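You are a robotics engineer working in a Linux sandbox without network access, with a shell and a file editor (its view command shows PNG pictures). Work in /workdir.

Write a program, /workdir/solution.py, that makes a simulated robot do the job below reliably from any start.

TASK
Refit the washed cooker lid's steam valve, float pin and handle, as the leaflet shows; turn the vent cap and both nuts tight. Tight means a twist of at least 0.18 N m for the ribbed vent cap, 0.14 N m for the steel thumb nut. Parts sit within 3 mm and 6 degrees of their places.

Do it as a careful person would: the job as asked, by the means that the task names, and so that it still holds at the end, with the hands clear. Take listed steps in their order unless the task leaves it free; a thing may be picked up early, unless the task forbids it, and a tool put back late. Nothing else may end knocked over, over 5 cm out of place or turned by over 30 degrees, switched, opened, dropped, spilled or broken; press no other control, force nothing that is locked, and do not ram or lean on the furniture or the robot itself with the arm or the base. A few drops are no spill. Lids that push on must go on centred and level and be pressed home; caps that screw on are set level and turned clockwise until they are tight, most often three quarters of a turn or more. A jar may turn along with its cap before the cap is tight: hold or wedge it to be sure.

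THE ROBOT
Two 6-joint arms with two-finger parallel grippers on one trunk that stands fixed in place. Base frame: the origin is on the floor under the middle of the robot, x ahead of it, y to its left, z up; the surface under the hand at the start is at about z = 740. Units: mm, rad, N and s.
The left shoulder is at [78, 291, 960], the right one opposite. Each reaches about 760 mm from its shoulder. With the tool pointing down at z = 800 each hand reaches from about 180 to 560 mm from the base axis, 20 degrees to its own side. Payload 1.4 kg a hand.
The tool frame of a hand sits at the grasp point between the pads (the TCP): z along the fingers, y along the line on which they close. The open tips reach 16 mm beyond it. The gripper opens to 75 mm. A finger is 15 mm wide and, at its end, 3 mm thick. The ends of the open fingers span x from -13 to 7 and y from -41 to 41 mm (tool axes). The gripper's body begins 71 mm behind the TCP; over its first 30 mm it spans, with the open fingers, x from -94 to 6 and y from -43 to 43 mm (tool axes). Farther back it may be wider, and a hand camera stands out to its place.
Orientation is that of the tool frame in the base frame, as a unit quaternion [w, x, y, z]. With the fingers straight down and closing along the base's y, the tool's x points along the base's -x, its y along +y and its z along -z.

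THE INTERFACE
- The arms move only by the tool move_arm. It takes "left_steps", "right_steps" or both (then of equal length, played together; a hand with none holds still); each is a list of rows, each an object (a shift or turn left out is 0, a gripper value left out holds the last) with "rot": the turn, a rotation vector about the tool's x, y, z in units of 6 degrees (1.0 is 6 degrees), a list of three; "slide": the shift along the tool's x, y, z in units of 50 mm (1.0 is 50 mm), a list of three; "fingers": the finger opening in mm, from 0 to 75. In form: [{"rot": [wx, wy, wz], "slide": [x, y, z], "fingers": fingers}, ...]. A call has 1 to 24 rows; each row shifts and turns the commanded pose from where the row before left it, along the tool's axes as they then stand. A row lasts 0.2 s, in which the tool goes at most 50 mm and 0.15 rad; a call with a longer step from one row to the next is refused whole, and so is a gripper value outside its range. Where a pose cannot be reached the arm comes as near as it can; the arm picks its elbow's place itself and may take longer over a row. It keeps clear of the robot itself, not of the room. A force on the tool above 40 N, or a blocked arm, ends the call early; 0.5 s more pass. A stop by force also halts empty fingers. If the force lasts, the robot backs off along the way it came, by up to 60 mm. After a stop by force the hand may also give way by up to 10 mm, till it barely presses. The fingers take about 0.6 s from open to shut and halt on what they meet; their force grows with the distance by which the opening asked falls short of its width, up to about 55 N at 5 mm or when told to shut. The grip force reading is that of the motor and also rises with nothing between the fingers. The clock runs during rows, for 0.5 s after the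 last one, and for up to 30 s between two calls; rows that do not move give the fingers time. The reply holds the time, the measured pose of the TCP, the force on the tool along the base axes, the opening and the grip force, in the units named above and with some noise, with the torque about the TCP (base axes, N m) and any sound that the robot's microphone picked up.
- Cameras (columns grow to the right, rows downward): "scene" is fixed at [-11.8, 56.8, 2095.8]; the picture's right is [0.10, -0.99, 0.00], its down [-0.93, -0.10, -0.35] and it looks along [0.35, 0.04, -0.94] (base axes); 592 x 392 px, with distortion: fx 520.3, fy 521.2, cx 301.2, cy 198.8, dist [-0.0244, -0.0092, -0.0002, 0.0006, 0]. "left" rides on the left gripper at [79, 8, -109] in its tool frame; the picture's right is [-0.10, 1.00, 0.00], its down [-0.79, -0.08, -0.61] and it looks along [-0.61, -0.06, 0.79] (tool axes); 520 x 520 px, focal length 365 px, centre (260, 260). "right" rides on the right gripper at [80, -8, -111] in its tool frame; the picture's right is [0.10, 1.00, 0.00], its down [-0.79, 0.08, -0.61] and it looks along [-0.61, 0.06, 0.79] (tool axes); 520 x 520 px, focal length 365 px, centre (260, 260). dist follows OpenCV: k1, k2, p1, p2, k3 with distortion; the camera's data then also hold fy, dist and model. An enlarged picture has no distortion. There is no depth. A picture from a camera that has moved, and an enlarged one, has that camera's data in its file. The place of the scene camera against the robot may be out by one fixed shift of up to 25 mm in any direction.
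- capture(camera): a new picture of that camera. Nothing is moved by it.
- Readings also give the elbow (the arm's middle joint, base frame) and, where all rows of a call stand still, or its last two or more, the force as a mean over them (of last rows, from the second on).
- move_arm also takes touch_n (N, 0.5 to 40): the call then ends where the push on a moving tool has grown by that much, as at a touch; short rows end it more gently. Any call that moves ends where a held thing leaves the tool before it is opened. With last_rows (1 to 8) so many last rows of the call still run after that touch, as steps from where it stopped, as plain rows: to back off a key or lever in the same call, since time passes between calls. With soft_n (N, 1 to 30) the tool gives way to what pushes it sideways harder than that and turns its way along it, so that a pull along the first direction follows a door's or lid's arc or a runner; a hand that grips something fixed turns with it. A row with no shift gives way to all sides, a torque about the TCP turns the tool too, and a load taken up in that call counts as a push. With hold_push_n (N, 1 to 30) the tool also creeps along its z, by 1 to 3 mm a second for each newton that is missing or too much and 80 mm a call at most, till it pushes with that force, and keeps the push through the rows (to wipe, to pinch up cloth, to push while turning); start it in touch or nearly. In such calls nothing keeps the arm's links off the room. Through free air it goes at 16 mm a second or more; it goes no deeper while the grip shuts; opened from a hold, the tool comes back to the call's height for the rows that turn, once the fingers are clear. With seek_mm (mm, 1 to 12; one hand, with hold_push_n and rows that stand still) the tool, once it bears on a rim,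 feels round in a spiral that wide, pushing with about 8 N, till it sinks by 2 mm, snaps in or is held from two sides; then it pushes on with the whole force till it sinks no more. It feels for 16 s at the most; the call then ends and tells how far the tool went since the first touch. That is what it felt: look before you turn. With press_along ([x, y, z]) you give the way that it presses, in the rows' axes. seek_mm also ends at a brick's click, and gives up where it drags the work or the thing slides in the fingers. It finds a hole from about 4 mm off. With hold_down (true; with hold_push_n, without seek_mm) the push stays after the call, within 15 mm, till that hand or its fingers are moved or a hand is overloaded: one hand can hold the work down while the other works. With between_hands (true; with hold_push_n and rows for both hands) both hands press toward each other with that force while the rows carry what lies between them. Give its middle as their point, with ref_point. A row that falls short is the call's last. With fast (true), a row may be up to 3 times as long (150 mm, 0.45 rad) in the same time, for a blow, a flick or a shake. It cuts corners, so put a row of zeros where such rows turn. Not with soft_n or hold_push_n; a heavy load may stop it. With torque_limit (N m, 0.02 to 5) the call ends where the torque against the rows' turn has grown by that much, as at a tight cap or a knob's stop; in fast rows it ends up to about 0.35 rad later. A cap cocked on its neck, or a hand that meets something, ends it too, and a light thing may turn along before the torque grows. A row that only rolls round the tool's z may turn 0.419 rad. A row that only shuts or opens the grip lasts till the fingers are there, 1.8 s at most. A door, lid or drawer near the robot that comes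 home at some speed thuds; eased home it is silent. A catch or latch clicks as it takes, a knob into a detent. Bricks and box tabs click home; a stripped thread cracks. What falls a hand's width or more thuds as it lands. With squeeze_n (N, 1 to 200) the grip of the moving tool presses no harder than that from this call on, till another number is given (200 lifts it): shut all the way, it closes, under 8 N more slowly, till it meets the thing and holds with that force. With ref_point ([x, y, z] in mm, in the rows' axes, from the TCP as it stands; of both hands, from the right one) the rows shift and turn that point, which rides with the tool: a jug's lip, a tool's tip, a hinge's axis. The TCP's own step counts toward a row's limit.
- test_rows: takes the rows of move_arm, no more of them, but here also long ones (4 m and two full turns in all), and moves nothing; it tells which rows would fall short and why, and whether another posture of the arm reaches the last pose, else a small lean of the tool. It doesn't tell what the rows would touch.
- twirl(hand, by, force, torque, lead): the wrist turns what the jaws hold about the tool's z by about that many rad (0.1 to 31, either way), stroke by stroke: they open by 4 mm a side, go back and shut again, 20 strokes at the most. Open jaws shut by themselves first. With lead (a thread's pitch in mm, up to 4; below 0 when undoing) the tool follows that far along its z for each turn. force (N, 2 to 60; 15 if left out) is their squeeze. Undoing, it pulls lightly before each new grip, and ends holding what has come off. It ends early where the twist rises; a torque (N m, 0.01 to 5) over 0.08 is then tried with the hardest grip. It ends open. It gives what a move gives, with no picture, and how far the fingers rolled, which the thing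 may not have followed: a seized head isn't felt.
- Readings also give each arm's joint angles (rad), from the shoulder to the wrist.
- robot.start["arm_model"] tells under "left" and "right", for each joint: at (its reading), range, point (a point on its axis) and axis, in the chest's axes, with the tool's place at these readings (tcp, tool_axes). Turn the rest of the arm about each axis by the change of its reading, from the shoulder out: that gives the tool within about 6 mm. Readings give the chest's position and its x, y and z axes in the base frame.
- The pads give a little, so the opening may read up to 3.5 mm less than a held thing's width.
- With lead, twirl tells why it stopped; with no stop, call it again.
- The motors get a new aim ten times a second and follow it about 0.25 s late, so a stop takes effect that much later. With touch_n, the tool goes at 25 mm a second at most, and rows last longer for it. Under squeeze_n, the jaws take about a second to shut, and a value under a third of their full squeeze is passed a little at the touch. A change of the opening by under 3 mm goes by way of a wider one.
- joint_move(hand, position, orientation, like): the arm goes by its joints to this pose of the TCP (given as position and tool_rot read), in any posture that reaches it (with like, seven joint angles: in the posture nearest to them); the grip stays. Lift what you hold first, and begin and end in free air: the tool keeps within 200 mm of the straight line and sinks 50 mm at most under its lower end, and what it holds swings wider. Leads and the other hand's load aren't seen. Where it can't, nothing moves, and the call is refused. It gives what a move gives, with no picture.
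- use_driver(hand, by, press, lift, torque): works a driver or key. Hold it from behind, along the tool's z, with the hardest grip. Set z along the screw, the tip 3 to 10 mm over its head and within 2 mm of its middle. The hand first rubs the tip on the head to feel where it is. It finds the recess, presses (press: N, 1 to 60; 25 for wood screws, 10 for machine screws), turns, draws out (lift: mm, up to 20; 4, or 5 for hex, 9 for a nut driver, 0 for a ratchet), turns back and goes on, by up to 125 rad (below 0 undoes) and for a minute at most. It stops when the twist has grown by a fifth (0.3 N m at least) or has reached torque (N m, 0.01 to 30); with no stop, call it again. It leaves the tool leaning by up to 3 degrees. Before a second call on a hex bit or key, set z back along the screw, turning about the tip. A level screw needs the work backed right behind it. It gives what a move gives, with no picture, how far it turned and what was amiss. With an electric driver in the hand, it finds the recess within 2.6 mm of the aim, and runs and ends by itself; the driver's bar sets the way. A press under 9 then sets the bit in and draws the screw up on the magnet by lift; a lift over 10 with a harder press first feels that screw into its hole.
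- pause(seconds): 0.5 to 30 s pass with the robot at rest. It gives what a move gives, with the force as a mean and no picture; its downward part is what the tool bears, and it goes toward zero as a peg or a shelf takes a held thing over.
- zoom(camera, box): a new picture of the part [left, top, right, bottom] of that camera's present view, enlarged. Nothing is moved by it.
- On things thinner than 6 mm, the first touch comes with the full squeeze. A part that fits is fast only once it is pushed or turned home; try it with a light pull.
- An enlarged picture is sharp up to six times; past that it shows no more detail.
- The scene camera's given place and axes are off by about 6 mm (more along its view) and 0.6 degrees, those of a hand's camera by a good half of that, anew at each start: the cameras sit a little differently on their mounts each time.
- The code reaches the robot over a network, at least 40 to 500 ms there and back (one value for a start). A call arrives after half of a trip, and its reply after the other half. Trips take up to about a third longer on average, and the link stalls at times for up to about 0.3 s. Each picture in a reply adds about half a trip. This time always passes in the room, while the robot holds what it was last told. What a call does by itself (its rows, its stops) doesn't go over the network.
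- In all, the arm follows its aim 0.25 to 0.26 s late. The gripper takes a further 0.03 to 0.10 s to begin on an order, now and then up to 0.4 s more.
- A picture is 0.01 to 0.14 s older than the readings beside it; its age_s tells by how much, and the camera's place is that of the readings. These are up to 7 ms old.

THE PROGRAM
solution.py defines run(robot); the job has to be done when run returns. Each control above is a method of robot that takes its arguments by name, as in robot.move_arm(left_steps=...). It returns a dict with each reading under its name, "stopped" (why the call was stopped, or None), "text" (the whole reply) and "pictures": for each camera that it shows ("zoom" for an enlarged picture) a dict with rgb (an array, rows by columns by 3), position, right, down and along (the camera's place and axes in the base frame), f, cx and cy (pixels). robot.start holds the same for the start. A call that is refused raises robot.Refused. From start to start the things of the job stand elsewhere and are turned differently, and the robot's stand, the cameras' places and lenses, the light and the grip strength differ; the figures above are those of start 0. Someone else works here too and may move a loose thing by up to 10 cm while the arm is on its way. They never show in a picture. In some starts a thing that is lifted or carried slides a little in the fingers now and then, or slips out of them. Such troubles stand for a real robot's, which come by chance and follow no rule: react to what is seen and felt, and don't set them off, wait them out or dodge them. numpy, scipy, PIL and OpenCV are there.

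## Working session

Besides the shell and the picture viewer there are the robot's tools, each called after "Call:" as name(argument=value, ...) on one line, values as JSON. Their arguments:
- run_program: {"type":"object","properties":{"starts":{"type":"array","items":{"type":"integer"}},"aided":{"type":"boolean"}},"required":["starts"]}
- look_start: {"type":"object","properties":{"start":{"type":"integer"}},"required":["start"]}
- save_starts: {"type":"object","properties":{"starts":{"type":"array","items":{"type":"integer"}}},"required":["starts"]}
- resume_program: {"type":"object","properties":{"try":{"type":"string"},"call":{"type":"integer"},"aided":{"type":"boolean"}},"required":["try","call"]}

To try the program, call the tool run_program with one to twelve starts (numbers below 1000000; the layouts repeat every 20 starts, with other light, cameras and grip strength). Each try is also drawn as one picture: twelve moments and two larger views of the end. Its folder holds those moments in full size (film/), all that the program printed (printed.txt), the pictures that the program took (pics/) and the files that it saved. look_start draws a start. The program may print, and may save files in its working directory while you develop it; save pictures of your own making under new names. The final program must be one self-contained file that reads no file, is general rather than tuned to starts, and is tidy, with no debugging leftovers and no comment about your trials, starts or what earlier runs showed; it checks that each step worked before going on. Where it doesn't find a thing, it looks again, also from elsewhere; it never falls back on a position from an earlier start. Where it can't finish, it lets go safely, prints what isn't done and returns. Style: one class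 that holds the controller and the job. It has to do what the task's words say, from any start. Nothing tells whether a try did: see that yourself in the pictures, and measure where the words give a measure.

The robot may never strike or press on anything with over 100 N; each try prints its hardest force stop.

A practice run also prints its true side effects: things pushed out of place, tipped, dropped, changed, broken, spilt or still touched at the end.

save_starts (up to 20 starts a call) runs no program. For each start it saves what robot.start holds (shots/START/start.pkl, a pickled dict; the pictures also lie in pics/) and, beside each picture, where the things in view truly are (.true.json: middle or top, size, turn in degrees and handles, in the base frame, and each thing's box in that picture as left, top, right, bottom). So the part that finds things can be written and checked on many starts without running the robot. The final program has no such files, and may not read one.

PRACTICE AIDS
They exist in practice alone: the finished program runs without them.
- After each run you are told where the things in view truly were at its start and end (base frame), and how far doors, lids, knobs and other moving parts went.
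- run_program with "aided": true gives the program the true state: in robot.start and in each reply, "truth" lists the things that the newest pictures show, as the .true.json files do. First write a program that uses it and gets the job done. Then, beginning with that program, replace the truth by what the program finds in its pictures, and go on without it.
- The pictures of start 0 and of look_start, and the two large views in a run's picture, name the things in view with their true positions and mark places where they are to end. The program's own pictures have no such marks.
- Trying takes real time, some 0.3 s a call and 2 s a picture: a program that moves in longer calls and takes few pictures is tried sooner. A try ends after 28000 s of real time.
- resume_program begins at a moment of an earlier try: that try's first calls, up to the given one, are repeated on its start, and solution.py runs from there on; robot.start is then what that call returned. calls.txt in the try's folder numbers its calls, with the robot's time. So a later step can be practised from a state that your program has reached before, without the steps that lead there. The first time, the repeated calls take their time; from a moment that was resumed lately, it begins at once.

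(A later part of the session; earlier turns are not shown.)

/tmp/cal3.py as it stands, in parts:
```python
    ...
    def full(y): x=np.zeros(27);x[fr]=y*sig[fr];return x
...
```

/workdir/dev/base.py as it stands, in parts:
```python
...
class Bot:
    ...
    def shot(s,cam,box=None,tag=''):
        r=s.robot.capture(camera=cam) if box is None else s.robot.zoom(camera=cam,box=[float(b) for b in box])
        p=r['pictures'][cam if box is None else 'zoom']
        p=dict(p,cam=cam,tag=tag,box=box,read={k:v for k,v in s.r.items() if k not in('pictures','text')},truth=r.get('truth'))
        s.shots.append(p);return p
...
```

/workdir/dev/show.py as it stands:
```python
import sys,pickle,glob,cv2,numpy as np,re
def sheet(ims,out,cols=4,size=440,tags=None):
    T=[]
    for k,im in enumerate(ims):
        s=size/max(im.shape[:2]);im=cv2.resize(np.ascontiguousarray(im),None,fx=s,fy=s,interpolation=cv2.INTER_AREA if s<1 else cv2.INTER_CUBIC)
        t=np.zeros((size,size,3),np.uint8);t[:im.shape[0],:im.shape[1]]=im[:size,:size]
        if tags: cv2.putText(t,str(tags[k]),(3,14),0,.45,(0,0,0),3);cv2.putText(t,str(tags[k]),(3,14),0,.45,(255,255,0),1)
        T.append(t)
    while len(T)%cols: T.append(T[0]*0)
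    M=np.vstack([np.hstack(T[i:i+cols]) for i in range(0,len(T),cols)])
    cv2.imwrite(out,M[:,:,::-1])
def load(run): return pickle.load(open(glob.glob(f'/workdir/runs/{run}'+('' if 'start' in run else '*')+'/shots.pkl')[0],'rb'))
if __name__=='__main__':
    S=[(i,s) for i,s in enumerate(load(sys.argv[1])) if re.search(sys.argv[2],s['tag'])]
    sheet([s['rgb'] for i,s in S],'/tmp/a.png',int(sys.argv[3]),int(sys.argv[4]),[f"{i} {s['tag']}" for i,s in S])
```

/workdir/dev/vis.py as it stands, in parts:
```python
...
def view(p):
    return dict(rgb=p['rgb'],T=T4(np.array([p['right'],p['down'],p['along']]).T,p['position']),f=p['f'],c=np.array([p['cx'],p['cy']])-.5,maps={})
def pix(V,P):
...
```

View /tmp/a.png

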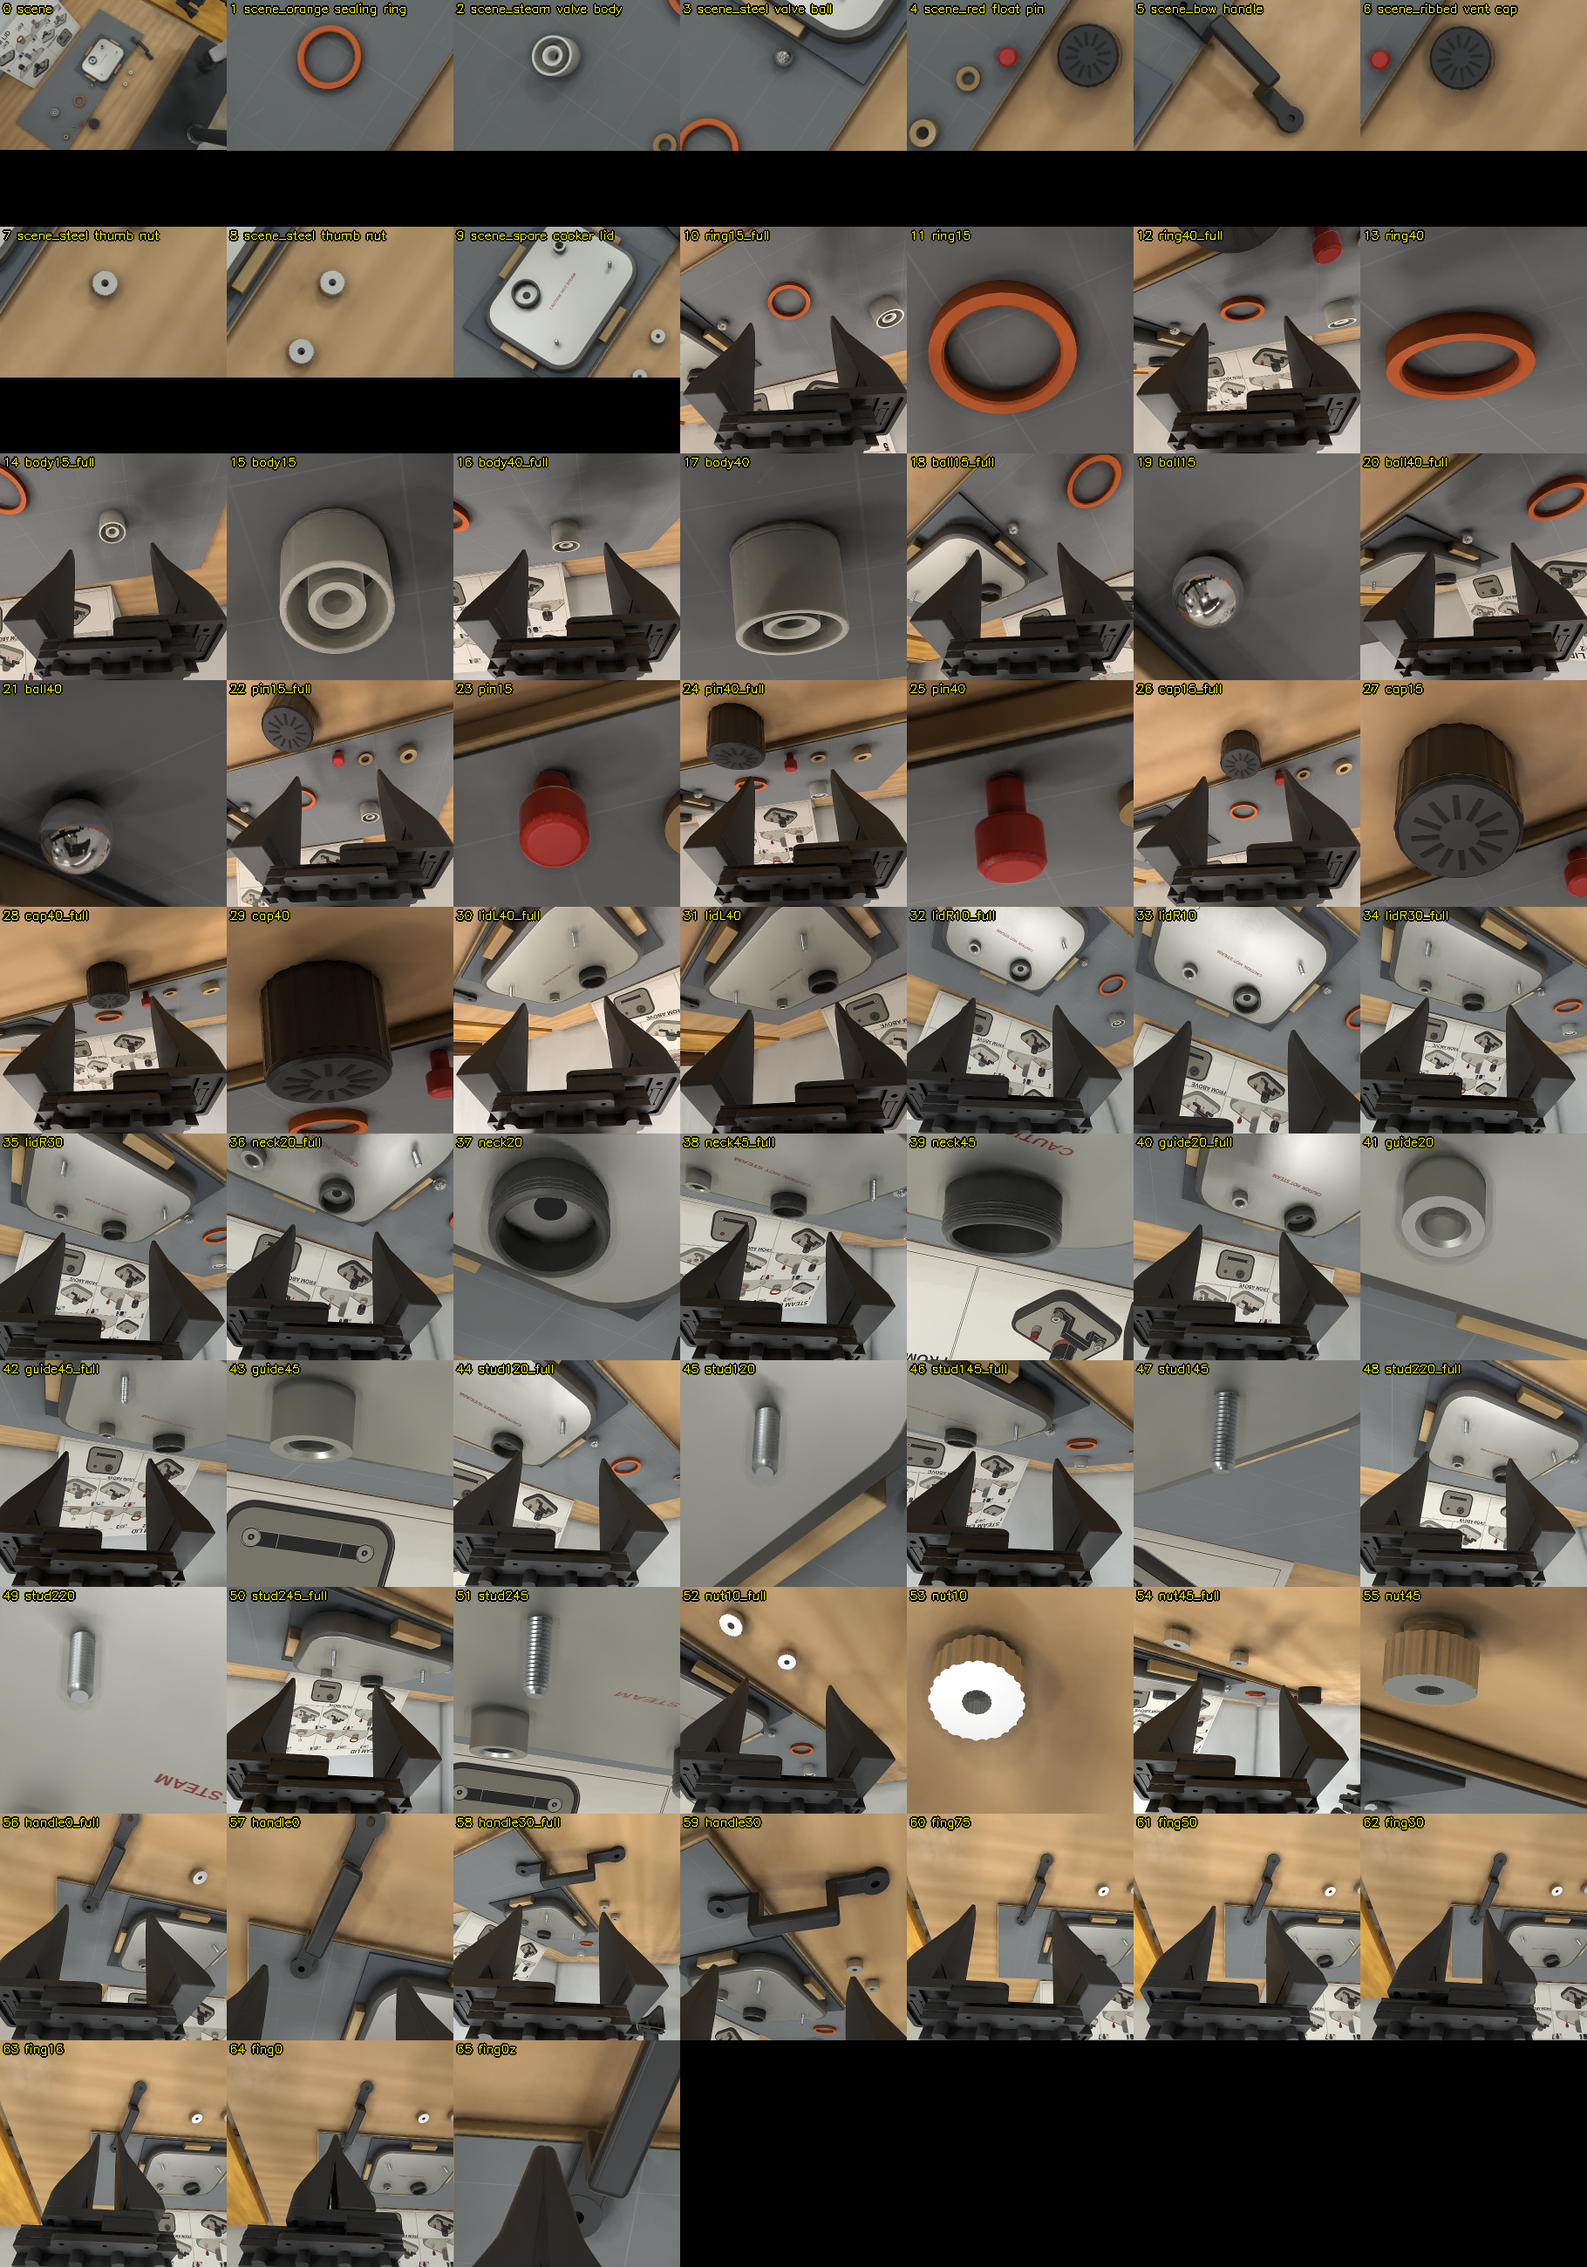

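```bash
cd /workdir; python3 - <<'E'
import json,glob
for s in range(20):
    f=glob.glob(f'shots/{s}/pics/*scene.true.json') or glob.glob(f'shots/{s}/**/*scene*.true.json',recursive=True)
    t=json.load(open(f[0]))
    if isinstance(t,dict): t=t.get('things') or list(t.values())[0]
    if s==0: print(t[0])
    print(s,'; '.join(f"{x['name'].split()[-1]} {int(x['centre'][0])},{int(x['centre'][1])},{int(x['centre'][2])}"+(f" t{x['tilt']:.0f}" if x.get('tilt',0)>3 else '')+(f" y{x['yaw']:.0f}" if 'handle' in x['name'] else '') for x in t if 'board' not in x['name'] and 'leaf' not in x['name']))
E
```

```text
{'name': 'orange sealing ring', 'centre': [334.0, 97.0, 744.0], 'size': [55.0, 55.0, 8.0], 'yaw': -85.0, 'tilt': 0, 'foot_top_z': [740.0, 748.0], 'box': [291, 237, 312, 258]}
0 ring 334,97,744; body 637,426,766; ball 426,461,748; pin 405,407,748 t90; handle 472,-286,760 y-148; cap 676,314,771; nut 534,-176,759; nut 397,31,747; lid 565,17,776
1 ring 598,134,756; body 354,288,754; ball 357,378,748; pin 392,236,751; handle 510,-198,772 y0; cap 614,318,771; nut 388,-223,747; nut 589,-255,759; lid 515,-33,776
2 ring 280,-19,744; body 603,105,766; ball 595,294,760; pin 435,359,763; handle 386,-328,760 y-93; cap 529,85,771; nut 500,-288,759; nut 596,-380,759; lid 515,-133,776
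3 ring 497,178,756; body 467,330,766; ball 535,487,760; pin 352,140,751; handle 378,-133,769 t6 y171; cap 629,362,771; nut 593,-202,759; nut 400,-193,750 t90
4 ring 370,274,744; body 496,196,760 t31; ball 544,475,760; pin 498,414,751; handle 470,-308,760 y-42; cap 733,215,771; nut 474,-151,747; nut 667,-275,759; lid 615,-33,776
5 ring 414,282,756; body 551,388,766; ball 628,171,760; pin 544,185,763; handle 352,-161,760 y-105; cap 461,537,769 t25; nut 520,-223,759; nut 432,-261,747; lid 515,17,776
6 ring 261,394,744; body 501,509,766; ball 488,324,760; pin 574,523,763; handle 609,-137,772 y-119; cap 364,347,759; nut 418,-108,759; nut 380,-38,747; lid 515,67,776
7 ring 497,163,756; body 564,276,766; ball 487,60,760; pin 425,253,763; handle 375,-257,768 t6 y-14; cap 369,215,759; nut 347,-40,747; nut 357,-108,747; lid 515,-83,776
8 ring 465,284,744; body 501,117,754; ball 496,215,748; pin 755,159,763; handle 519,-323,760 y131; cap 576,197,771; nut 544,-200,747; nut 712,-345,747
9 ring 429,581,753 t20; body 547,226,766; ball 577,390,760; pin 393,414,751; handle 578,-149,772 y-77; cap 391,227,766 t18; nut 386,-209,747; nut 516,-196,747; lid 515,67,776
10 ring 324,128,744; body 348,218,754; ball 612,392,760; pin 473,543,763; handle 545,-99,772 y-157; cap 615,249,771; nut 478,-240,747; nut 361,-105,747; lid 515,67,776
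11 ring 297,216,744; body 522,175,766; ball 458,426,760; pin 361,83,751; handle 356,-219,750 t94 y-104; cap 468,277,771; nut 539,-329,747; nut 350,-22,747; lid 515,-33,776
12 ring 427,528,753 t20; body 357,196,754; ball 501,291,760; pin 596,239,763; handle 555,-213,769 t6 y-74; cap 602,325,771; nut 365,91,747; nut 348,-11,747; lid 515,17,776
13 ring 498,405,756; body 393,402,759 t26; ball 550,168,760; pin 574,110,763; handle 461,-189,772 y-166; cap 364,223,759; nut 511,-347,747; nut 508,-301,747; lid 515,-33,776
14 ring 306,-130,744; body 578,197,766; ball 374,359,748; pin 475,100,763; handle 510,-248,772 y0; cap 602,117,771; nut 568,-291,759; nut 567,-343,750 t90
15 ring 506,143,756; body 583,279,766; ball 388,223,748; pin 396,356,748 t90; handle 373,-136,760 y-105; cap 502,474,771; nut 373,19,747; nut 555,-263,759; lid 515,-33,776
16 ring 463,114,756; body 397,326,754; ball 527,238,760; pin 549,299,763; handle 432,-155,760 y-84; cap 405,232,759; nut 676,-148,759; nut 438,-4,750 t90; lid 565,-83,776
17 ring 422,150,756; body 495,146,766; ball 433,329,760; pin 379,278,751; handle 348,-267,760 y-97; cap 597,232,771; nut 577,-331,759; nut 557,-248,759; lid 515,-83,776
18 ring 284,160,744; body 537,256,766; ball 395,520,748; pin 611,302,763; handle 372,-213,767 t8 y-119; cap 484,556,771; nut 345,-33,747; nut 547,-174,759; lid 515,67,776
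19 ring 348,38,744; body 468,412,766; ball 550,392,760; pin 571,182,763; handle 487,77,772 y-162; cap 597,282,771; nut 355,-227,747; nut 499,-367,747 t180; lid 515,-83,776
```

```bash
mkdir -p /workdir/src && cd /workdir/src && cat > 10_head.py <<'E'
"""Refits the steam valve, the float pin and the handle of a cooker lid.

Each arm calibrates itself on the lid with its hand camera. Parts are found and measured by fitting
their outlines to pictures, steered onto their places by sight, and checked after they are let go.
Poses are 4 x 4 matrices in the base frame; units are mm, rad, N and s.
"""
from types import SimpleNamespace as Record

import cv2
import numpy as np
from numpy.linalg import inv, norm
from scipy.optimize import least_squares
from scipy.spatial.transform import Rotation

X, Y, Z = 0, 1, 2
DEG = np.pi / 180


def unit(v):
    return v / np.maximum(norm(v, axis=-1, keepdims=True), 1e-9)


def spin(axis, angle):
    """The turn about X, Y or Z; an array of angles gives an array of turns."""
    i, j = (axis + 1) % 3, (axis + 2) % 3
    pose = np.tile(np.eye(4), np.shape(angle) + (1, 1))
    pose[..., i, i] = pose[..., j, j] = np.cos(angle)
    pose[..., j, i], pose[..., i, j] = np.sin(angle), -np.sin(angle)
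    return pose


def shift(x, y, z):
    pose = np.tile(np.eye(4), np.broadcast(x, y, z).shape + (1, 1))
    pose[..., X, 3], pose[..., Y, 3], pose[..., Z, 3] = x, y, z
    return pose


def frame(axes, origin):
    pose = shift(*origin)
    pose[:3, :3] = axes
    return pose


def apply(pose, points):
    """Carries rows of points by a pose, or by each of an array of poses."""
    return np.atleast_2d(points) @ np.swapaxes(pose[..., :3, :3], -1, -2) + pose[..., None, :3, 3]


def nudge(pose, step):
    """Turns a pose about its origin by the rotation vector step[:3] and shifts it by step[3:]."""
    return frame(cv2.Rodrigues(np.array(step[:3], float))[0] @ pose[:3, :3], pose[:3, 3] + step[3:])


def offset(pose, goal):
    """The step that nudges pose onto goal."""
    turn = Rotation.from_matrix(goal[..., :3, :3] @ np.swapaxes(pose[..., :3, :3], -1, -2)).as_rotvec()
    return np.concatenate([turn, goal[..., :3, 3] - pose[..., :3, 3]], axis=-1)


def lean(pose):
    """The angle between a pose's z axis and the vertical."""
    return np.arccos(np.clip(pose[..., Z, Z], -1, 1))


def grid(*axes):
    return [a.ravel() for a in np.meshgrid(*axes, indexing='ij')]


def arc(x, y, z, radius, start=0.0, end=2 * np.pi, pieces=48):
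    a = np.linspace(start, end, pieces + 1)
    return np.column_stack([x + radius * np.cos(a), y + radius * np.sin(a), np.full(len(a), z)])


def block(low, high):
    """A box with its edges along the axes."""
    return Record(pose=shift(*np.add(low, high) / 2), half=np.abs(np.subtract(high, low)) / 2, round=False)


def drum(x, y, radius, bottom, top):
    """An upright cylinder."""
    return Record(pose=shift(x, y, (bottom + top) / 2), half=np.array([radius, (top - bottom) / 2]), round=True)


def figure(lathes=(), lines=(), blocks=(), ball=0.0):
    """What a thing looks like: turned bodies, weighted edge lines, boxes that hide edges, a ball.

    A lathe is (x, y, profile), with rows (radius, z, weight of that rim, weight of the flank above).
    """
    lines, turned = [(np.array(line, float), weight) for line, weight in lines], []
    for x, y, profile in lathes:
        profile = np.array(profile, float)
        floor = profile[:, 1].min() - 0.5
        section = np.zeros((int(np.ptp(profile[:, 1]) * 10) + 11, int(profile[:, 0].max() * 10) + 16), np.uint8)
        corners = np.column_stack([np.where(profile[:, 0] > 0, profile[:, 0] + 1, 0), profile[:, 1] - floor])
        cv2.fillPoly(section, [np.round(corners * 10).astype(np.int32)], 1)
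        section = cv2.erode(section, np.ones((5, 5), np.uint8))[:, 10:] > 0
        turned.append(Record(origin=np.array([x, y, 0.0]), profile=profile, floor=floor, section=section))
        lines += [(arc(x, y, z, radius), weight) for radius, z, weight, _ in profile if weight]
    return Record(lathes=turned, lines=lines, blocks=blocks, ball=ball)


E
cat > 15_things.py <<'E'
# The robot.
SIDE = {'left': 1, 'right': -1}
UPPER_ARM, FOREARM, WRIST_LINK, WRIST_TO_TCP = 264.0, (245.0, 0, 60.0), 74.0, (44.0, 0, 166.33)
JOINT_LOW = np.array([-2.583, -1.536, 0.3, -1.536, 0.035, -2.059])
JOINT_HIGH = np.array([3.019, 2.059, 3.054, 1.536, 3.107, 2.059])
PARKED = np.array([-0.5, -0.1, 1.9, 1.2, 1.57, 0.0])
OPEN = 75.0
# Cross-sections of a finger: z, x of its front and its back edge, thickness.
FINGER = np.array([(-62, 11, -84, 25), (-35, 10, -51, 14), (-10, 8.6, -26.5, 6), (10.4, 7.6, -10.3, 3.5),
                   (16.2, 6.5, -3.7, 3)])
# Spread of an arm's errors: six joint offsets, then turn and shift of its hand and of its base.
ARM_SPREAD = np.array([0.015, 0.01, 0.01, 0.06, 0.06, 0.06] + [0.005] * 3 + [1.5] * 3 + [0.01] * 3 + [20.0] * 3)

# The lid, measured from the middle of its plate's top, and the levels under it.
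PLATE_Z, BOARD_Z, TABLE_Z = 777.5, 752.0, 740.0
NECK, GUIDE, STUDS = (40, 35), (40, -55), ((-40, 72), (-40, -72))


def finger_figure(opening):
    edges = [([(7.44, 1.38, 15), (8.77, 6.34, -15.7), (10.6, 21.4, -55)], 1), ([(6, 0.2, 16.4), (6, 1.3, 16.4)], 3),
             ([(-3.7, 0, 15), (-10.3, 0, 10.4), (-26.5, 0.42, -10), (-51.2, 2.4, -35)], 1)]
    return figure(lines=[(np.add(line, (0, opening / 2, 0)) * (1, side, 1), weight)
                         for line, weight in edges for side in (1, -1)])


def lid_figure():
    neck = [(17.45, 0, 0, 0), (21, 0, 1, 1), (21, 8, 0, 0), (21.25, 9, 0, 1), (21.25, 15, 0, 0), (19.8, 16, 0.5, 0),
            (18.45, 16, 0.5, 0), (17.45, 15, 0.5, 0)]
    guide = [(5, 0, 0, 0), (9.5, 0, 0.7, 1), (9.5, 13, 1, 0), (6.4, 13, 1, 0), (5.2, 11.8, 1, 0)]
    stud = [(0, 0, 0, 0), (2.95, 0, 0.5, 1), (2.95, 16.4, 0, 1), (2, 17.9, 1, 0), (0, 17.9, 0, 0)]
    rim = np.vstack([arc(45.2 * x, 70.2 * y, -0.1, 31.6, k * np.pi / 2, (k + 1) * np.pi / 2, 6)
                     for k, (x, y) in enumerate([(1, 1), (-1, 1), (-1, -1), (1, -1)])])
    return figure([(*NECK, neck), (*GUIDE, guide)] + [(*place, stud) for place in STUDS],
                  [(np.vstack([rim, rim[:1]]), 1), (arc(*NECK, 0, 6), 1)])


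LID = lid_figure()


E
cat > 20_arm.py <<'E'
class Setback(Exception):
    """A step did not go as planned."""


class LidFitter:
    """The controller and the job."""

    def __init__(self, robot):
        self.robot = robot
        self.reply = robot.start
        self.random = np.random.default_rng(0)
        self.lid = None
        self.parts = self.part_list()
        self.arms = [Record(name=name, side=side, base=shift(60, 300 * side, robot.start['chest position'][Z]),
                            errors=np.zeros(18), eye_error=np.eye(4), sightings=[], held=None, hold=None)
                     for name, side in SIDE.items()]
        self.take(robot.start)
        for arm in self.arms:
            arm.aim = arm.read
            arm.mount = inv(arm.read) @ self.camera_pose(robot.start['pictures'][arm.name])

    # Kinematics. The readings are off by the arm's errors; poses are true ones unless named otherwise.

    @staticmethod
    def forward(arm, joints):
        """The tool's pose at these joint angles, for an arm without errors."""
        swing, shoulder, elbow, pitch, yaw, roll = np.moveaxis(joints, -1, 0)
        return (arm.base @ spin(Z, -arm.side * swing) @ shift(20, 0, 0) @ spin(Y, shoulder) @ shift(0, 0, UPPER_ARM)
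                @ spin(Y, elbow - np.pi / 2) @ shift(*FOREARM) @ spin(Y, pitch) @ shift(WRIST_LINK, 0, 0)
                @ spin(Z, arm.side * (yaw - np.pi / 2)) @ spin(X, -arm.side * roll) @ spin(Y, np.pi / 2)
                @ shift(*WRIST_TO_TCP))

    @staticmethod
    def inverse(arm, pose):
        """The joint angles for this pose of the tool; out of reach, the elbow is straight."""
        wrist = inv(arm.base) @ pose @ inv(shift(*WRIST_TO_TCP)) @ spin(Y, -np.pi / 2)
        swing = np.arctan2(wrist[..., Y, 3], wrist[..., X, 3])
        wrist = spin(Z, -swing) @ wrist
        slope = np.arctan2(-wrist[..., Z, X], wrist[..., X, X])
        yaw = np.arcsin(np.clip(wrist[..., Y, X], -1, 1))
        roll = np.arctan2(-wrist[..., Y, Z], wrist[..., Y, Y])
        out = wrist[..., X, 3] - 20 - WRIST_LINK * np.cos(slope)
        up = wrist[..., Z, 3] + WRIST_LINK * np.sin(slope)
        fore = norm(FOREARM)
        bend = np.arccos(np.clip((out ** 2 + up ** 2 - UPPER_ARM ** 2 - fore ** 2) / (2 * UPPER_ARM * fore), -1, 1))
        shoulder = np.arctan2(out, up) - np.arctan2(fore * np.sin(bend), UPPER_ARM + fore * np.cos(bend))
        elbow = bend + np.arctan2(FOREARM[Z], FOREARM[X])
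        return np.stack([-arm.side * swing, shoulder, elbow, slope - shoulder - elbow + np.pi / 2,
                         np.pi / 2 + arm.side * yaw, -arm.side * roll], axis=-1)

    def true_pose(self, arm, joints, errors=None):
        """Where the tool truly is when the joints read like this."""
        errors = arm.errors if errors is None else errors
        return (nudge(arm.base, errors[12:]) @ inv(arm.base) @ self.forward(arm, joints + errors[:6])
                @ nudge(np.eye(4), errors[6:12]))

    def joints_for(self, arm, pose):
        """What the joints read when the tool truly is at this pose."""
        ideal = arm.base @ inv(nudge(arm.base, arm.errors[12:])) @ pose @ inv(nudge(np.eye(4), arm.errors[6:12]))
        return self.inverse(arm, ideal) - arm.errors[:6]

    def reading_for(self, arm, pose):
        return self.forward(arm, self.joints_for(arm, pose))

    def tool(self, arm):
        return self.true_pose(arm, self.inverse(arm, arm.read))

    def leeway(self, arm, poses):
        """How far the joints stay from their stops, and the elbow from being straight, at these poses."""
        joints = self.joints_for(arm, poses)
        room = np.minimum(joints - JOINT_LOW, JOINT_HIGH - joints)
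        room[..., 2] -= 0.2 + abs(arm.errors[2])
        return room.min(axis=-1) - 0.06

    @staticmethod
    def pointing(heading, tilt):
        """The tool with its fingers level, pointing down and by tilt toward the heading."""
        return spin(Z, heading) @ spin(Y, np.pi - tilt)

    @staticmethod
    def bearing(arm, point):
        return np.arctan2(point[Y] - arm.base[Y, 3], point[X] - arm.base[X, 3])

    # Motion.

    def take(self, reply):
        self.reply = reply
        for arm in self.arms:
            w, x, y, z = reply[f'{arm.name}_tool_rot']
            arm.read = frame(Rotation.from_quat([x, y, z, w]).as_matrix(), reply[f'{arm.name}_position'])
            arm.opening = float(np.clip(reply[f'{arm.name}_opening'], 0, OPEN))

    def send(self, arm, aims, fingers=None, rest=2, **options):
        """Leads the commanded pose through these aims, a row each. Returns why it stopped, if it did."""
        aims = list(aims) or [arm.aim]
        aims += aims[-1:] * rest
        for first in range(0, len(aims), 24):
            rows = []
            for aim in aims[first:first + 24]:
                step = offset(np.eye(4), inv(arm.aim) @ aim)
                rows.append({'rot': (step[:3] / (6 * DEG)).tolist(), 'slide': (step[3:] / 50).tolist()})
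                arm.aim = aim
            if fingers is not None and first == 0:
                rows[0]['fingers'] = float(np.clip(fingers, 0, OPEN))
            self.take(self.robot.move_arm(**{f'{arm.name}_steps': rows}, **options))
            if self.reply['stopped']:
                arm.aim = arm.read
                return self.reply['stopped']
        return None

    def grip(self, arm, opening, **options):
        return self.send(arm, [], opening, **options)

    @staticmethod
    def paced(poses, pace):
        """Picks the ends of rows from a finely drawn path, slower at both its ends."""
        steps = offset(poses[:-1], poses[1:])
        way = np.r_[0, np.cumsum(np.maximum(norm(steps[:, 3:], axis=1), 330 * norm(steps[:, :3], axis=1)))]
        rows = int(np.ceil(way[-1] / pace)) + 2
        strides = np.minimum(np.minimum(np.arange(rows), np.arange(rows)[::-1]) + 1, 2)
        return poses[np.minimum(np.searchsorted(way, np.cumsum(strides) / strides.sum() * way[-1]), len(way) - 1)]

    def travel(self, arm, goal, fingers=None):
        """Takes the hand through free air to a pose, in an arch no higher than the things below call for."""
        start, end = self.inverse(arm, arm.aim), self.joints_for(arm, goal)
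        share = np.linspace(0, 1, 601)[:, None]
        across = np.clip(1.3 * share - 0.15, 0, 1)
        arch = np.minimum(1, 4 * np.minimum(share, 1 - share)) * [0, -1, 0, 1, 0, 0]
        opening = max(arm.opening, fingers or 0)
        for height in (0, 0.04, 0.08, 0.12, 0.17, 0.23, 0.3, 0.4):
            path = np.clip(start + across * (end - start) + height * arch, JOINT_LOW, JOINT_HIGH)
            room = self.clearance(self.true_pose(arm, path[::10]), opening, arm.held, arm.hold)
            if room.min() > min(12, room[0] - 1, room[-1] - 1):
                break
        stopped = self.send(arm, self.paced(self.forward(arm, path), 28 if arm.held else 42), fingers, rest=3)
        if stopped:
            raise Setback(f'the {arm.name} arm was stopped on its way: {stopped}')

    def glide(self, arm, goal, pace=8.0, **options):
        """Moves the command straight on by what the tool lacks of the goal."""
        return self.slide(arm, offset(arm.read, self.reading_for(arm, goal)), pace, **options)

    def slide(self, arm, step, pace=8.0, **options):
        rows = max(2, int(np.ceil(max(norm(step[3:]), 200 * norm(step[:3])) / pace)))
        return self.send(arm, [nudge(arm.aim, step * (k + 1) / rows) for k in range(rows)], **options)

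    def call_on(self, arm):
        """Clears the way for this arm by parking the other."""
        for other in self.arms:
            if other is not arm:
                self.park(other)

    def park(self, arm):
        if np.abs(self.inverse(arm, arm.read) - PARKED).max() > 0.1:
            self.travel(arm, self.true_pose(arm, PARKED))

E
cat > 30_see.py <<'E'
    # Pictures, and fitting figures to their edges.

    @staticmethod
    def camera_pose(picture):
        return frame(np.array([picture['right'], picture['down'], picture['along']]).T, picture['position'])

    def look(self, arm, point=None, span=0.0):
        """A picture from the hand at rest: its whole view, or span mm round a point, enlarged."""
        eye = arm.eye_error @ arm.mount
        for _ in range(4):
            if point is None:
                picture = self.robot.capture(camera=arm.name)['pictures'][arm.name]
            else:
                whole = self.robot_lens[arm.name]
                spot = apply(inv(self.tool(arm) @ eye), point)[0]
                half = float(np.clip(whole.f * span / 2 / max(spot[Z], 1), whole.size / 12, whole.size / 2))
                u, v = np.clip(whole.centre + whole.f * spot[:2] / max(spot[Z], 1), half, whole.size - half).tolist()
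                box = [u - half, v - half, u + half, v + half]
                picture = self.robot.zoom(camera=arm.name, box=box)['pictures']['zoom']
            before, arm.read = arm.read, self.camera_pose(picture) @ inv(arm.mount)
            drift = offset(before, arm.read)
            if norm(drift[:3]) < 0.25 * DEG and norm(drift[3:]) < 0.7:
                break
            self.take(self.robot.pause(seconds=0.6))
        tool = self.tool(arm)
        view = Record(rgb=picture['rgb'], f=picture['f'], centre=np.array([picture['cx'], picture['cy']]) - 0.5,
                      pose=tool @ eye, tool=tool, joints=self.inverse(arm, arm.read), opening=arm.opening, maps={})
        view.mask = self.gripper_mask(view)
        return view

    @staticmethod
    def pixels(view, points):
        seen = apply(inv(view.pose), points)
        return view.centre + view.f * seen[:, :2] / np.maximum(seen[:, 2:], 1)

    def gripper_mask(self, view):
        """The part of the picture that the gripper covers."""
        mask = np.zeros(view.rgb.shape[:2], np.uint8)
        hulls = [[(x, y, z) for x in (-96, 8) for y in (-62, 62) for z in (-66, -100)]]
        for side in (1, -1):
            rings = [[(x, side * (view.opening / 2 + y), z) for x in (front, back) for y in (-0.7, thick)]
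                     for z, front, back, thick in FINGER]
            hulls += [lower + upper for lower, upper in zip(rings, rings[1:])]
        for hull in hulls:
            corners = np.clip(self.pixels(view, apply(view.tool, hull)), -2e4, 2e4).astype(np.int32)
            cv2.fillConvexPoly(mask, cv2.convexHull(corners), 1)
        return cv2.dilate(mask, np.ones((7, 7), np.uint8)) > 0

    @staticmethod
    def hidden(shape, points, eye):
        """Which points the figure hides from the eye; all in the figure's frame."""
        rays, covered = unit(eye - points) + 1e-12, np.zeros(len(points), bool)

        def passage(low, high):
            a, b = (low - points) / rays, (high - points) / rays
            return np.maximum(np.minimum(a, b).max(axis=1), 0), np.maximum(a, b).min(axis=1)

        for box in shape.blocks:
            enter, leave = passage(box.pose[:3, 3] - box.half + 0.2, box.pose[:3, 3] + box.half - 0.2)
            covered |= leave > enter
        if shape.ball:
            nearest = -(points * rays).sum(axis=1)
            covered |= (nearest > 0) & (norm(points + nearest[:, None] * rays, axis=1) < shape.ball - 0.2)
        for lathe in shape.lathes:
            radius, top = lathe.profile[:, :2].max(axis=0)
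            enter, leave = passage(lathe.origin + (-radius, -radius, lathe.floor), lathe.origin + (radius, radius, top))
            i = np.flatnonzero((leave > enter) & ~covered)
            way = enter[i, None] + (leave - enter)[i, None] * np.linspace(0, 1, 40)
            probes = points[i, None] + way[..., None] * rays[i, None] - lathe.origin
            row = np.clip((probes[..., Z] - lathe.floor) * 10 + 0.5, 0, lathe.section.shape[0] - 1)
            column = np.minimum(np.hypot(probes[..., X], probes[..., Y]) * 10 + 0.5, lathe.section.shape[1] - 1)
            covered[i] = lathe.section[row.astype(int), column.astype(int)].any(axis=1)
        return covered

    @staticmethod
    def contours(shape, eye):
        """The figure's weighted edge lines, with its silhouette as the eye sees it."""
        lines = list(shape.lines)
        if shape.ball:
            ray, ratio = unit(eye), shape.ball / norm(eye)
            across = unit(np.cross(ray, (0.3, 0.1, 1)))
            circle = arc(0, 0, shape.ball * ratio, shape.ball * np.sqrt(1 - ratio ** 2))
            lines.append((circle @ np.array([across, np.cross(ray, across), ray]), 1))
        for lathe in shape.lathes:
            x, y, z = eye - lathe.origin
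            for (r0, z0, _, weight), (r1, z1, _, _) in zip(lathe.profile, lathe.profile[1:]):
                if weight:
                    cosine = (r0 + (r1 - r0) / (z1 - z0) * (z - z0)) / max(np.hypot(x, y), 1e-6)
                    for a in np.arctan2(y, x) + np.arccos(np.clip(cosine, -1, 1)) * np.array([1, -1]):
                        flank = [(r * np.cos(a), r * np.sin(a), height) for r, height in ((r0, z0), (r1, z1))]
                        lines.append((lathe.origin + flank, weight * (abs(cosine) < 1)))
        return lines

    def edge_marks(self, view, shape, pose, gap=5, screens=()):
        """Visible edge points about gap pixels apart: their places, pixels, normals and weights."""
        eye = apply(inv(pose), view.pose[:3, 3])[0]
        stride = gap * norm(eye) / view.f
        marks = []
        for line, weight in self.contours(shape, eye):
            pieces = np.diff(line, axis=0)
            way = np.r_[0, np.cumsum(norm(pieces, axis=1))]
            count = max(1, round(way[-1] / stride))
            at = (np.arange(count) + 0.5) * way[-1] / count
            i = np.searchsorted(way, at) - 1
            along = unit(pieces[i])
            marks.append(np.column_stack([line[i] + along * (at - way[i])[:, None], along, np.full(count, weight)]))
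        marks = np.vstack(marks)
        places = apply(pose, marks[:, :3])
        spots = self.pixels(view, places)
        i = np.flatnonzero((marks[:, 6] > 0) & ((spots > 3) & (spots < len(view.rgb) - 4)).all(axis=1))
        if view.mask is not None:
            i = i[~view.mask[spots[i, 1].astype(int), spots[i, 0].astype(int)]]
        for screen, at in ((shape, pose), *screens):
            i = i[~self.hidden(screen, apply(inv(at), places[i]), apply(inv(at), view.pose[:3, 3])[0])]
        runs = self.pixels(view, places[i] + 0.1 * stride * marks[i, 3:6] @ pose[:3, :3].T) - spots[i]
        weights = marks[i, 6] * np.minimum(1, norm(runs, axis=1) * 10 / gap)
        return places[i], spots[i], unit(runs)[:, ::-1] * (1, -1), weights

    @staticmethod
    def gradients(view, scale):
        """The picture's colour gradients and edge directions, shrunk by scale."""
        if scale not in view.maps:
            size = len(view.rgb) // scale
            image = np.log(view.rgb[:size * scale, :size * scale].astype(np.float32) + 25)
            image = cv2.GaussianBlur(cv2.resize(image, (size, size), interpolation=cv2.INTER_AREA), (0, 0), 1)
            dx, dy = cv2.Scharr(image, -1, 1, 0, scale=1 / 32), cv2.Scharr(image, -1, 0, 1, scale=1 / 32)
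            xx, yy, xy = (dx * dx).mean(axis=2), (dy * dy).mean(axis=2), (dx * dy).mean(axis=2)
            noise = max(0.012 ** 2, 9 * float(np.median(xx + yy)))
            directions = np.dstack([xx - yy, 2 * xy]) / (xx + yy + noise)[..., None]
            view.maps[scale] = Record(dx=dx, dy=dy, noise=noise, directions=directions)
        return view.maps[scale]

    def scan(self, view, shape, pose, reach, scale, screens=()):
        """Slides the outline over the picture by up to reach pixels. Returns the best match and its pose."""
        places, spots, normals, weights = self.edge_marks(view, shape, pose, 3 * scale, screens)
        if len(weights) < 6:
            return -1.0, pose
        n = int(np.ceil(reach / scale))
        directions = np.pad(self.gradients(view, scale).directions, ((n + 1, n + 1), (n + 1, n + 1), (0, 0)))
        votes = np.column_stack([normals[:, 0] ** 2 - normals[:, 1] ** 2, 2 * normals[:, 0] * normals[:, 1]])
        votes = (votes * weights[:, None] / (weights.sum() + 3)).astype(np.float32)
        away = np.linspace(-1, 1, 2 * n + 1, dtype=np.float32) ** 2
        match = -0.05 * (away + away[:, None])
        for (x, y), vote in zip(np.round((spots + 0.5) / scale + 0.5).astype(int), votes):
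            match += directions[y:y + 2 * n + 1, x:x + 2 * n + 1] @ vote
        y, x = np.unravel_index(match.argmax(), match.shape)
        depth = apply(inv(view.pose), places)[:, Z].mean()
        return match[y, x], shift(*view.pose[:3, :2] @ (x - n, y - n) * scale * depth / view.f) @ pose

    def nearest_edges(self, view, spots, normals, reach):
        """For each mark, the pixels along its normal to the likeliest edge, and how clear that edge is."""
        scale = max(1, int(reach / 6))
        maps = self.gradients(view, scale)
        way = np.arange(-reach - scale, reach + scale + 0.01, 0.5 * scale)
        dx = dy = 0
        for aside in (-1.2 * scale, 0, 1.2 * scale):
            probes = (spots + aside * normals[:, ::-1] * (1, -1))[:, None] + way[:, None] * normals[:, None]
            probes = ((probes + 0.5) / scale - 0.5).astype(np.float32)
            dx = dx + cv2.remap(maps.dx, probes, None, cv2.INTER_LINEAR, borderMode=cv2.BORDER_REPLICATE) / 3
            dy = dy + cv2.remap(maps.dy, probes, None, cv2.INTER_LINEAR, borderMode=cv2.BORDER_REPLICATE) / 3
        across = ((dx * normals[:, None, :1] + dy * normals[:, None, 1:]) ** 2).mean(axis=2)
        along = (dx * dx + dy * dy).mean(axis=2) - across
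        strength = np.sqrt(across)
        before, here, after = strength[:, :-2], strength[:, 1:-1], strength[:, 2:]
        at = way[1:-1] + 0.25 * scale * (before - after) / np.minimum(before - 2 * here + after, -1e-9)
        clear = (np.maximum(across - 3 * along, 0) / (across + maps.noise / 2))[:, 1:-1]
        clear *= (here > before) & (here >= after)
        rank = clear * (1 + here / (here.max(axis=1, keepdims=True) + 1e-9)) * np.exp(-0.5 * (at / (0.6 * reach)) ** 2)
        best = np.arange(len(spots)), rank.argmax(axis=1)
        return np.clip(at[best], -2 * reach, 2 * reach), clear[best]

    def refine(self, sights, pose, guess, spread, screens=(), reaches=(12, 8, 5, 3, 2, 2)):
        """Draws a pose onto the edges in (view, figure) pairs, held by a guess with that spread.

        The fit's score is the share of the outline that lies on edges.
        """
        prior = np.diag(1 / np.square(spread))
        for reach in reaches:
            rows = []
            for view, shape in sights:
                places, spots, normals, weights = self.edge_marks(view, shape, pose, 5, screens)
                if len(weights) > 2:
                    seen = apply(inv(view.pose), places)
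                    pull = np.column_stack([normals, -(normals * seen[:, :2]).sum(axis=1) / seen[:, Z]])
                    pull = pull * view.f / seen[:, 2:] @ view.pose[:3, :3].T
                    rows.append(np.column_stack([np.cross(places - pose[:3, 3], pull), pull, weights,
                                                 *self.nearest_edges(view, spots, normals, reach)]))
            if not rows:
                return Record(pose=pose, score=0.0, marks=0.0, certainty=prior)
            rows = np.vstack(rows)
            slopes, (weights, misses, clear) = rows[:, :6], rows[:, 6:].T
            astray, step = offset(guess, pose), np.zeros(6)
            for width in (0.8, 0.5, 0.35, 0.35):
                trust = weights * clear / (1 + ((misses - slopes @ step) / (width * reach)) ** 2) ** 2 / reach ** 2
                certainty = (slopes * trust[:, None]).T @ slopes + prior
                step = np.linalg.solve(certainty, slopes.T @ (trust * misses) - prior @ astray)
            pose = nudge(pose, step)
        hits = weights * clear * np.exp(-0.5 * ((misses - slopes @ step) / 1.2) ** 2)
        return Record(pose=pose, score=hits.sum() / (weights.sum() + 3), marks=weights.sum(), certainty=certainty)

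    def locate(self, view, shape, guesses, spread, tries=1, screens=(), reach=None, keep=2):
        """The best fit of a figure near any of the guessed poses, each also tried turned at random."""
        found = []
        for guess in guesses:
            ray = guess[:3, 3] - view.pose[:3, 3]
            pixels = (reach or 2.5 * max(spread[3:])) * view.f / norm(ray)
            scale = int(np.clip(pixels / 25, 2, 5))
            for k in range(tries):
                step = self.random.normal(size=6) * spread * (k > 0)
                step[3:] = unit(ray) * (unit(ray) @ step[3:])
                found.append((*self.scan(view, shape, nudge(guess, step), min(pixels, 260), scale, screens), guess))
        found.sort(key=lambda match: -match[0])
        fits = [self.refine([(view, shape)], pose, guess, spread, screens) for _, pose, guess in found[:keep]]
        return max(fits, key=lambda fit: fit.score)

    @staticmethod
    def spread(degrees, mm):
        return np.r_[np.broadcast_to(degrees, 3) * DEG, np.broadcast_to(mm, 3)]

E
cd /workdir; python3 - <<'E'
import pickle,numpy as np
for s in (0,3,8):
    st=pickle.load(open(f'shots/{s}/start.pkl','rb'))
    print([k for k in st.keys()] if s==0 else '',st['chest position'],{k:(v if k!='rgb' else v.shape) for k,v in st['pictures']['left'].items()})
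import sys;sys.path.insert(0,'dev')
from show import load
S=load('005');print({k:v for k,v in S[11].items() if k not in('rgb','read','truth')})
print({k:v for k,v in S[10].items() if k not in('rgb','read','truth')})
E
cat shots/0/pics/*scene.true.json | python3 -c "
import json,sys
t=json.load(sys.stdin)
t=t if isinstance(t,list) else list(t.values())[0]
for x in t[-4:]: print(x)"
```

```text
['stopped', 'text', 'clock', 'left_position', 'left_tool_rot', 'left_contact_force', 'left_moment', 'left_opening', 'left_finger_force', 'left_joint angles', 'left_elbow', 'right_position', 'right_tool_rot', 'right_contact_force', 'right_moment', 'right_opening', 'right_finger_force', 'right_joint angles', 'right_elbow', 'chest position', 'chest axes', 'pictures', 'arm_model'] [-0.0, 0.0, 960.0] {'position': array([ 220.3,  158.9, 1086.2]), 'right': array([0.1001, 0.995 , 0.    ]), 'down': array([ 0.7836, -0.0789,  0.6162]), 'along': array([ 0.6131, -0.0616, -0.7876]), 'f': 364.8, 'cx': 260.0, 'cy': 260.0, 'age_s': 0.038, 'rgb': (520, 520, 3)}
 [-0.0, 0.1, 959.9] {'position': array([ 158.6,  495.2, 1108.5]), 'right': array([0.097 , 0.9951, 0.0184]), 'down': array([ 0.7874, -0.0881,  0.6102]), 'along': array([ 0.6087, -0.0447, -0.7921]), 'f': 364.8, 'cx': 260.0, 'cy': 260.0, 'age_s': 0.106, 'rgb': (520, 520, 3)}
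 [-0.1, 0.1, 960.0] {'position': array([ 189.4,  462.9, 1086.7]), 'right': array([0.0962, 0.9953, 0.015 ]), 'down': array([ 0.7884, -0.0854,  0.6093]), 'along': array([ 0.6076, -0.0468, -0.7928]), 'f': 364.8, 'cx': 260.0, 'cy': 260.0, 'age_s': 0.026, 'rgb': (520, 520, 3)}
{'position': array([376.6, 210.2, 919.9]), 'right': array([0.3852, 0.9226, 0.0214]), 'down': array([ 0.5512, -0.2486,  0.7965]), 'along': array([ 0.7402, -0.295 , -0.6044]), 'f': 1273.1, 'cx': 254.9, 'cy': 591.2, 'age_s': 0.045, 'cam': 'left', 'tag': 'ring15', 'box': [np.float64(186.95712388948834), np.float64(90.61369503656356), np.float64(335.94636130006575), np.float64(239.60293244714092)]}
{'position': array([376.4, 208.7, 919.8]), 'right': array([0.3873, 0.9217, 0.0231]), 'down': array([ 0.5507, -0.2514,  0.796 ]), 'along': array([ 0.7394, -0.2955, -0.6049]), 'f': 364.8, 'cx': 260.0, 'cy': 260.0, 'age_s': 0.022, 'cam': 'left', 'tag': 'ring15_full', 'box': None}Traceback (most recent call last):
  File "<string>", line 5, in <module>
    for x in t[-4:]: print(x)
             ~^^^^^
TypeError: 'float' object is not subscriptable
```

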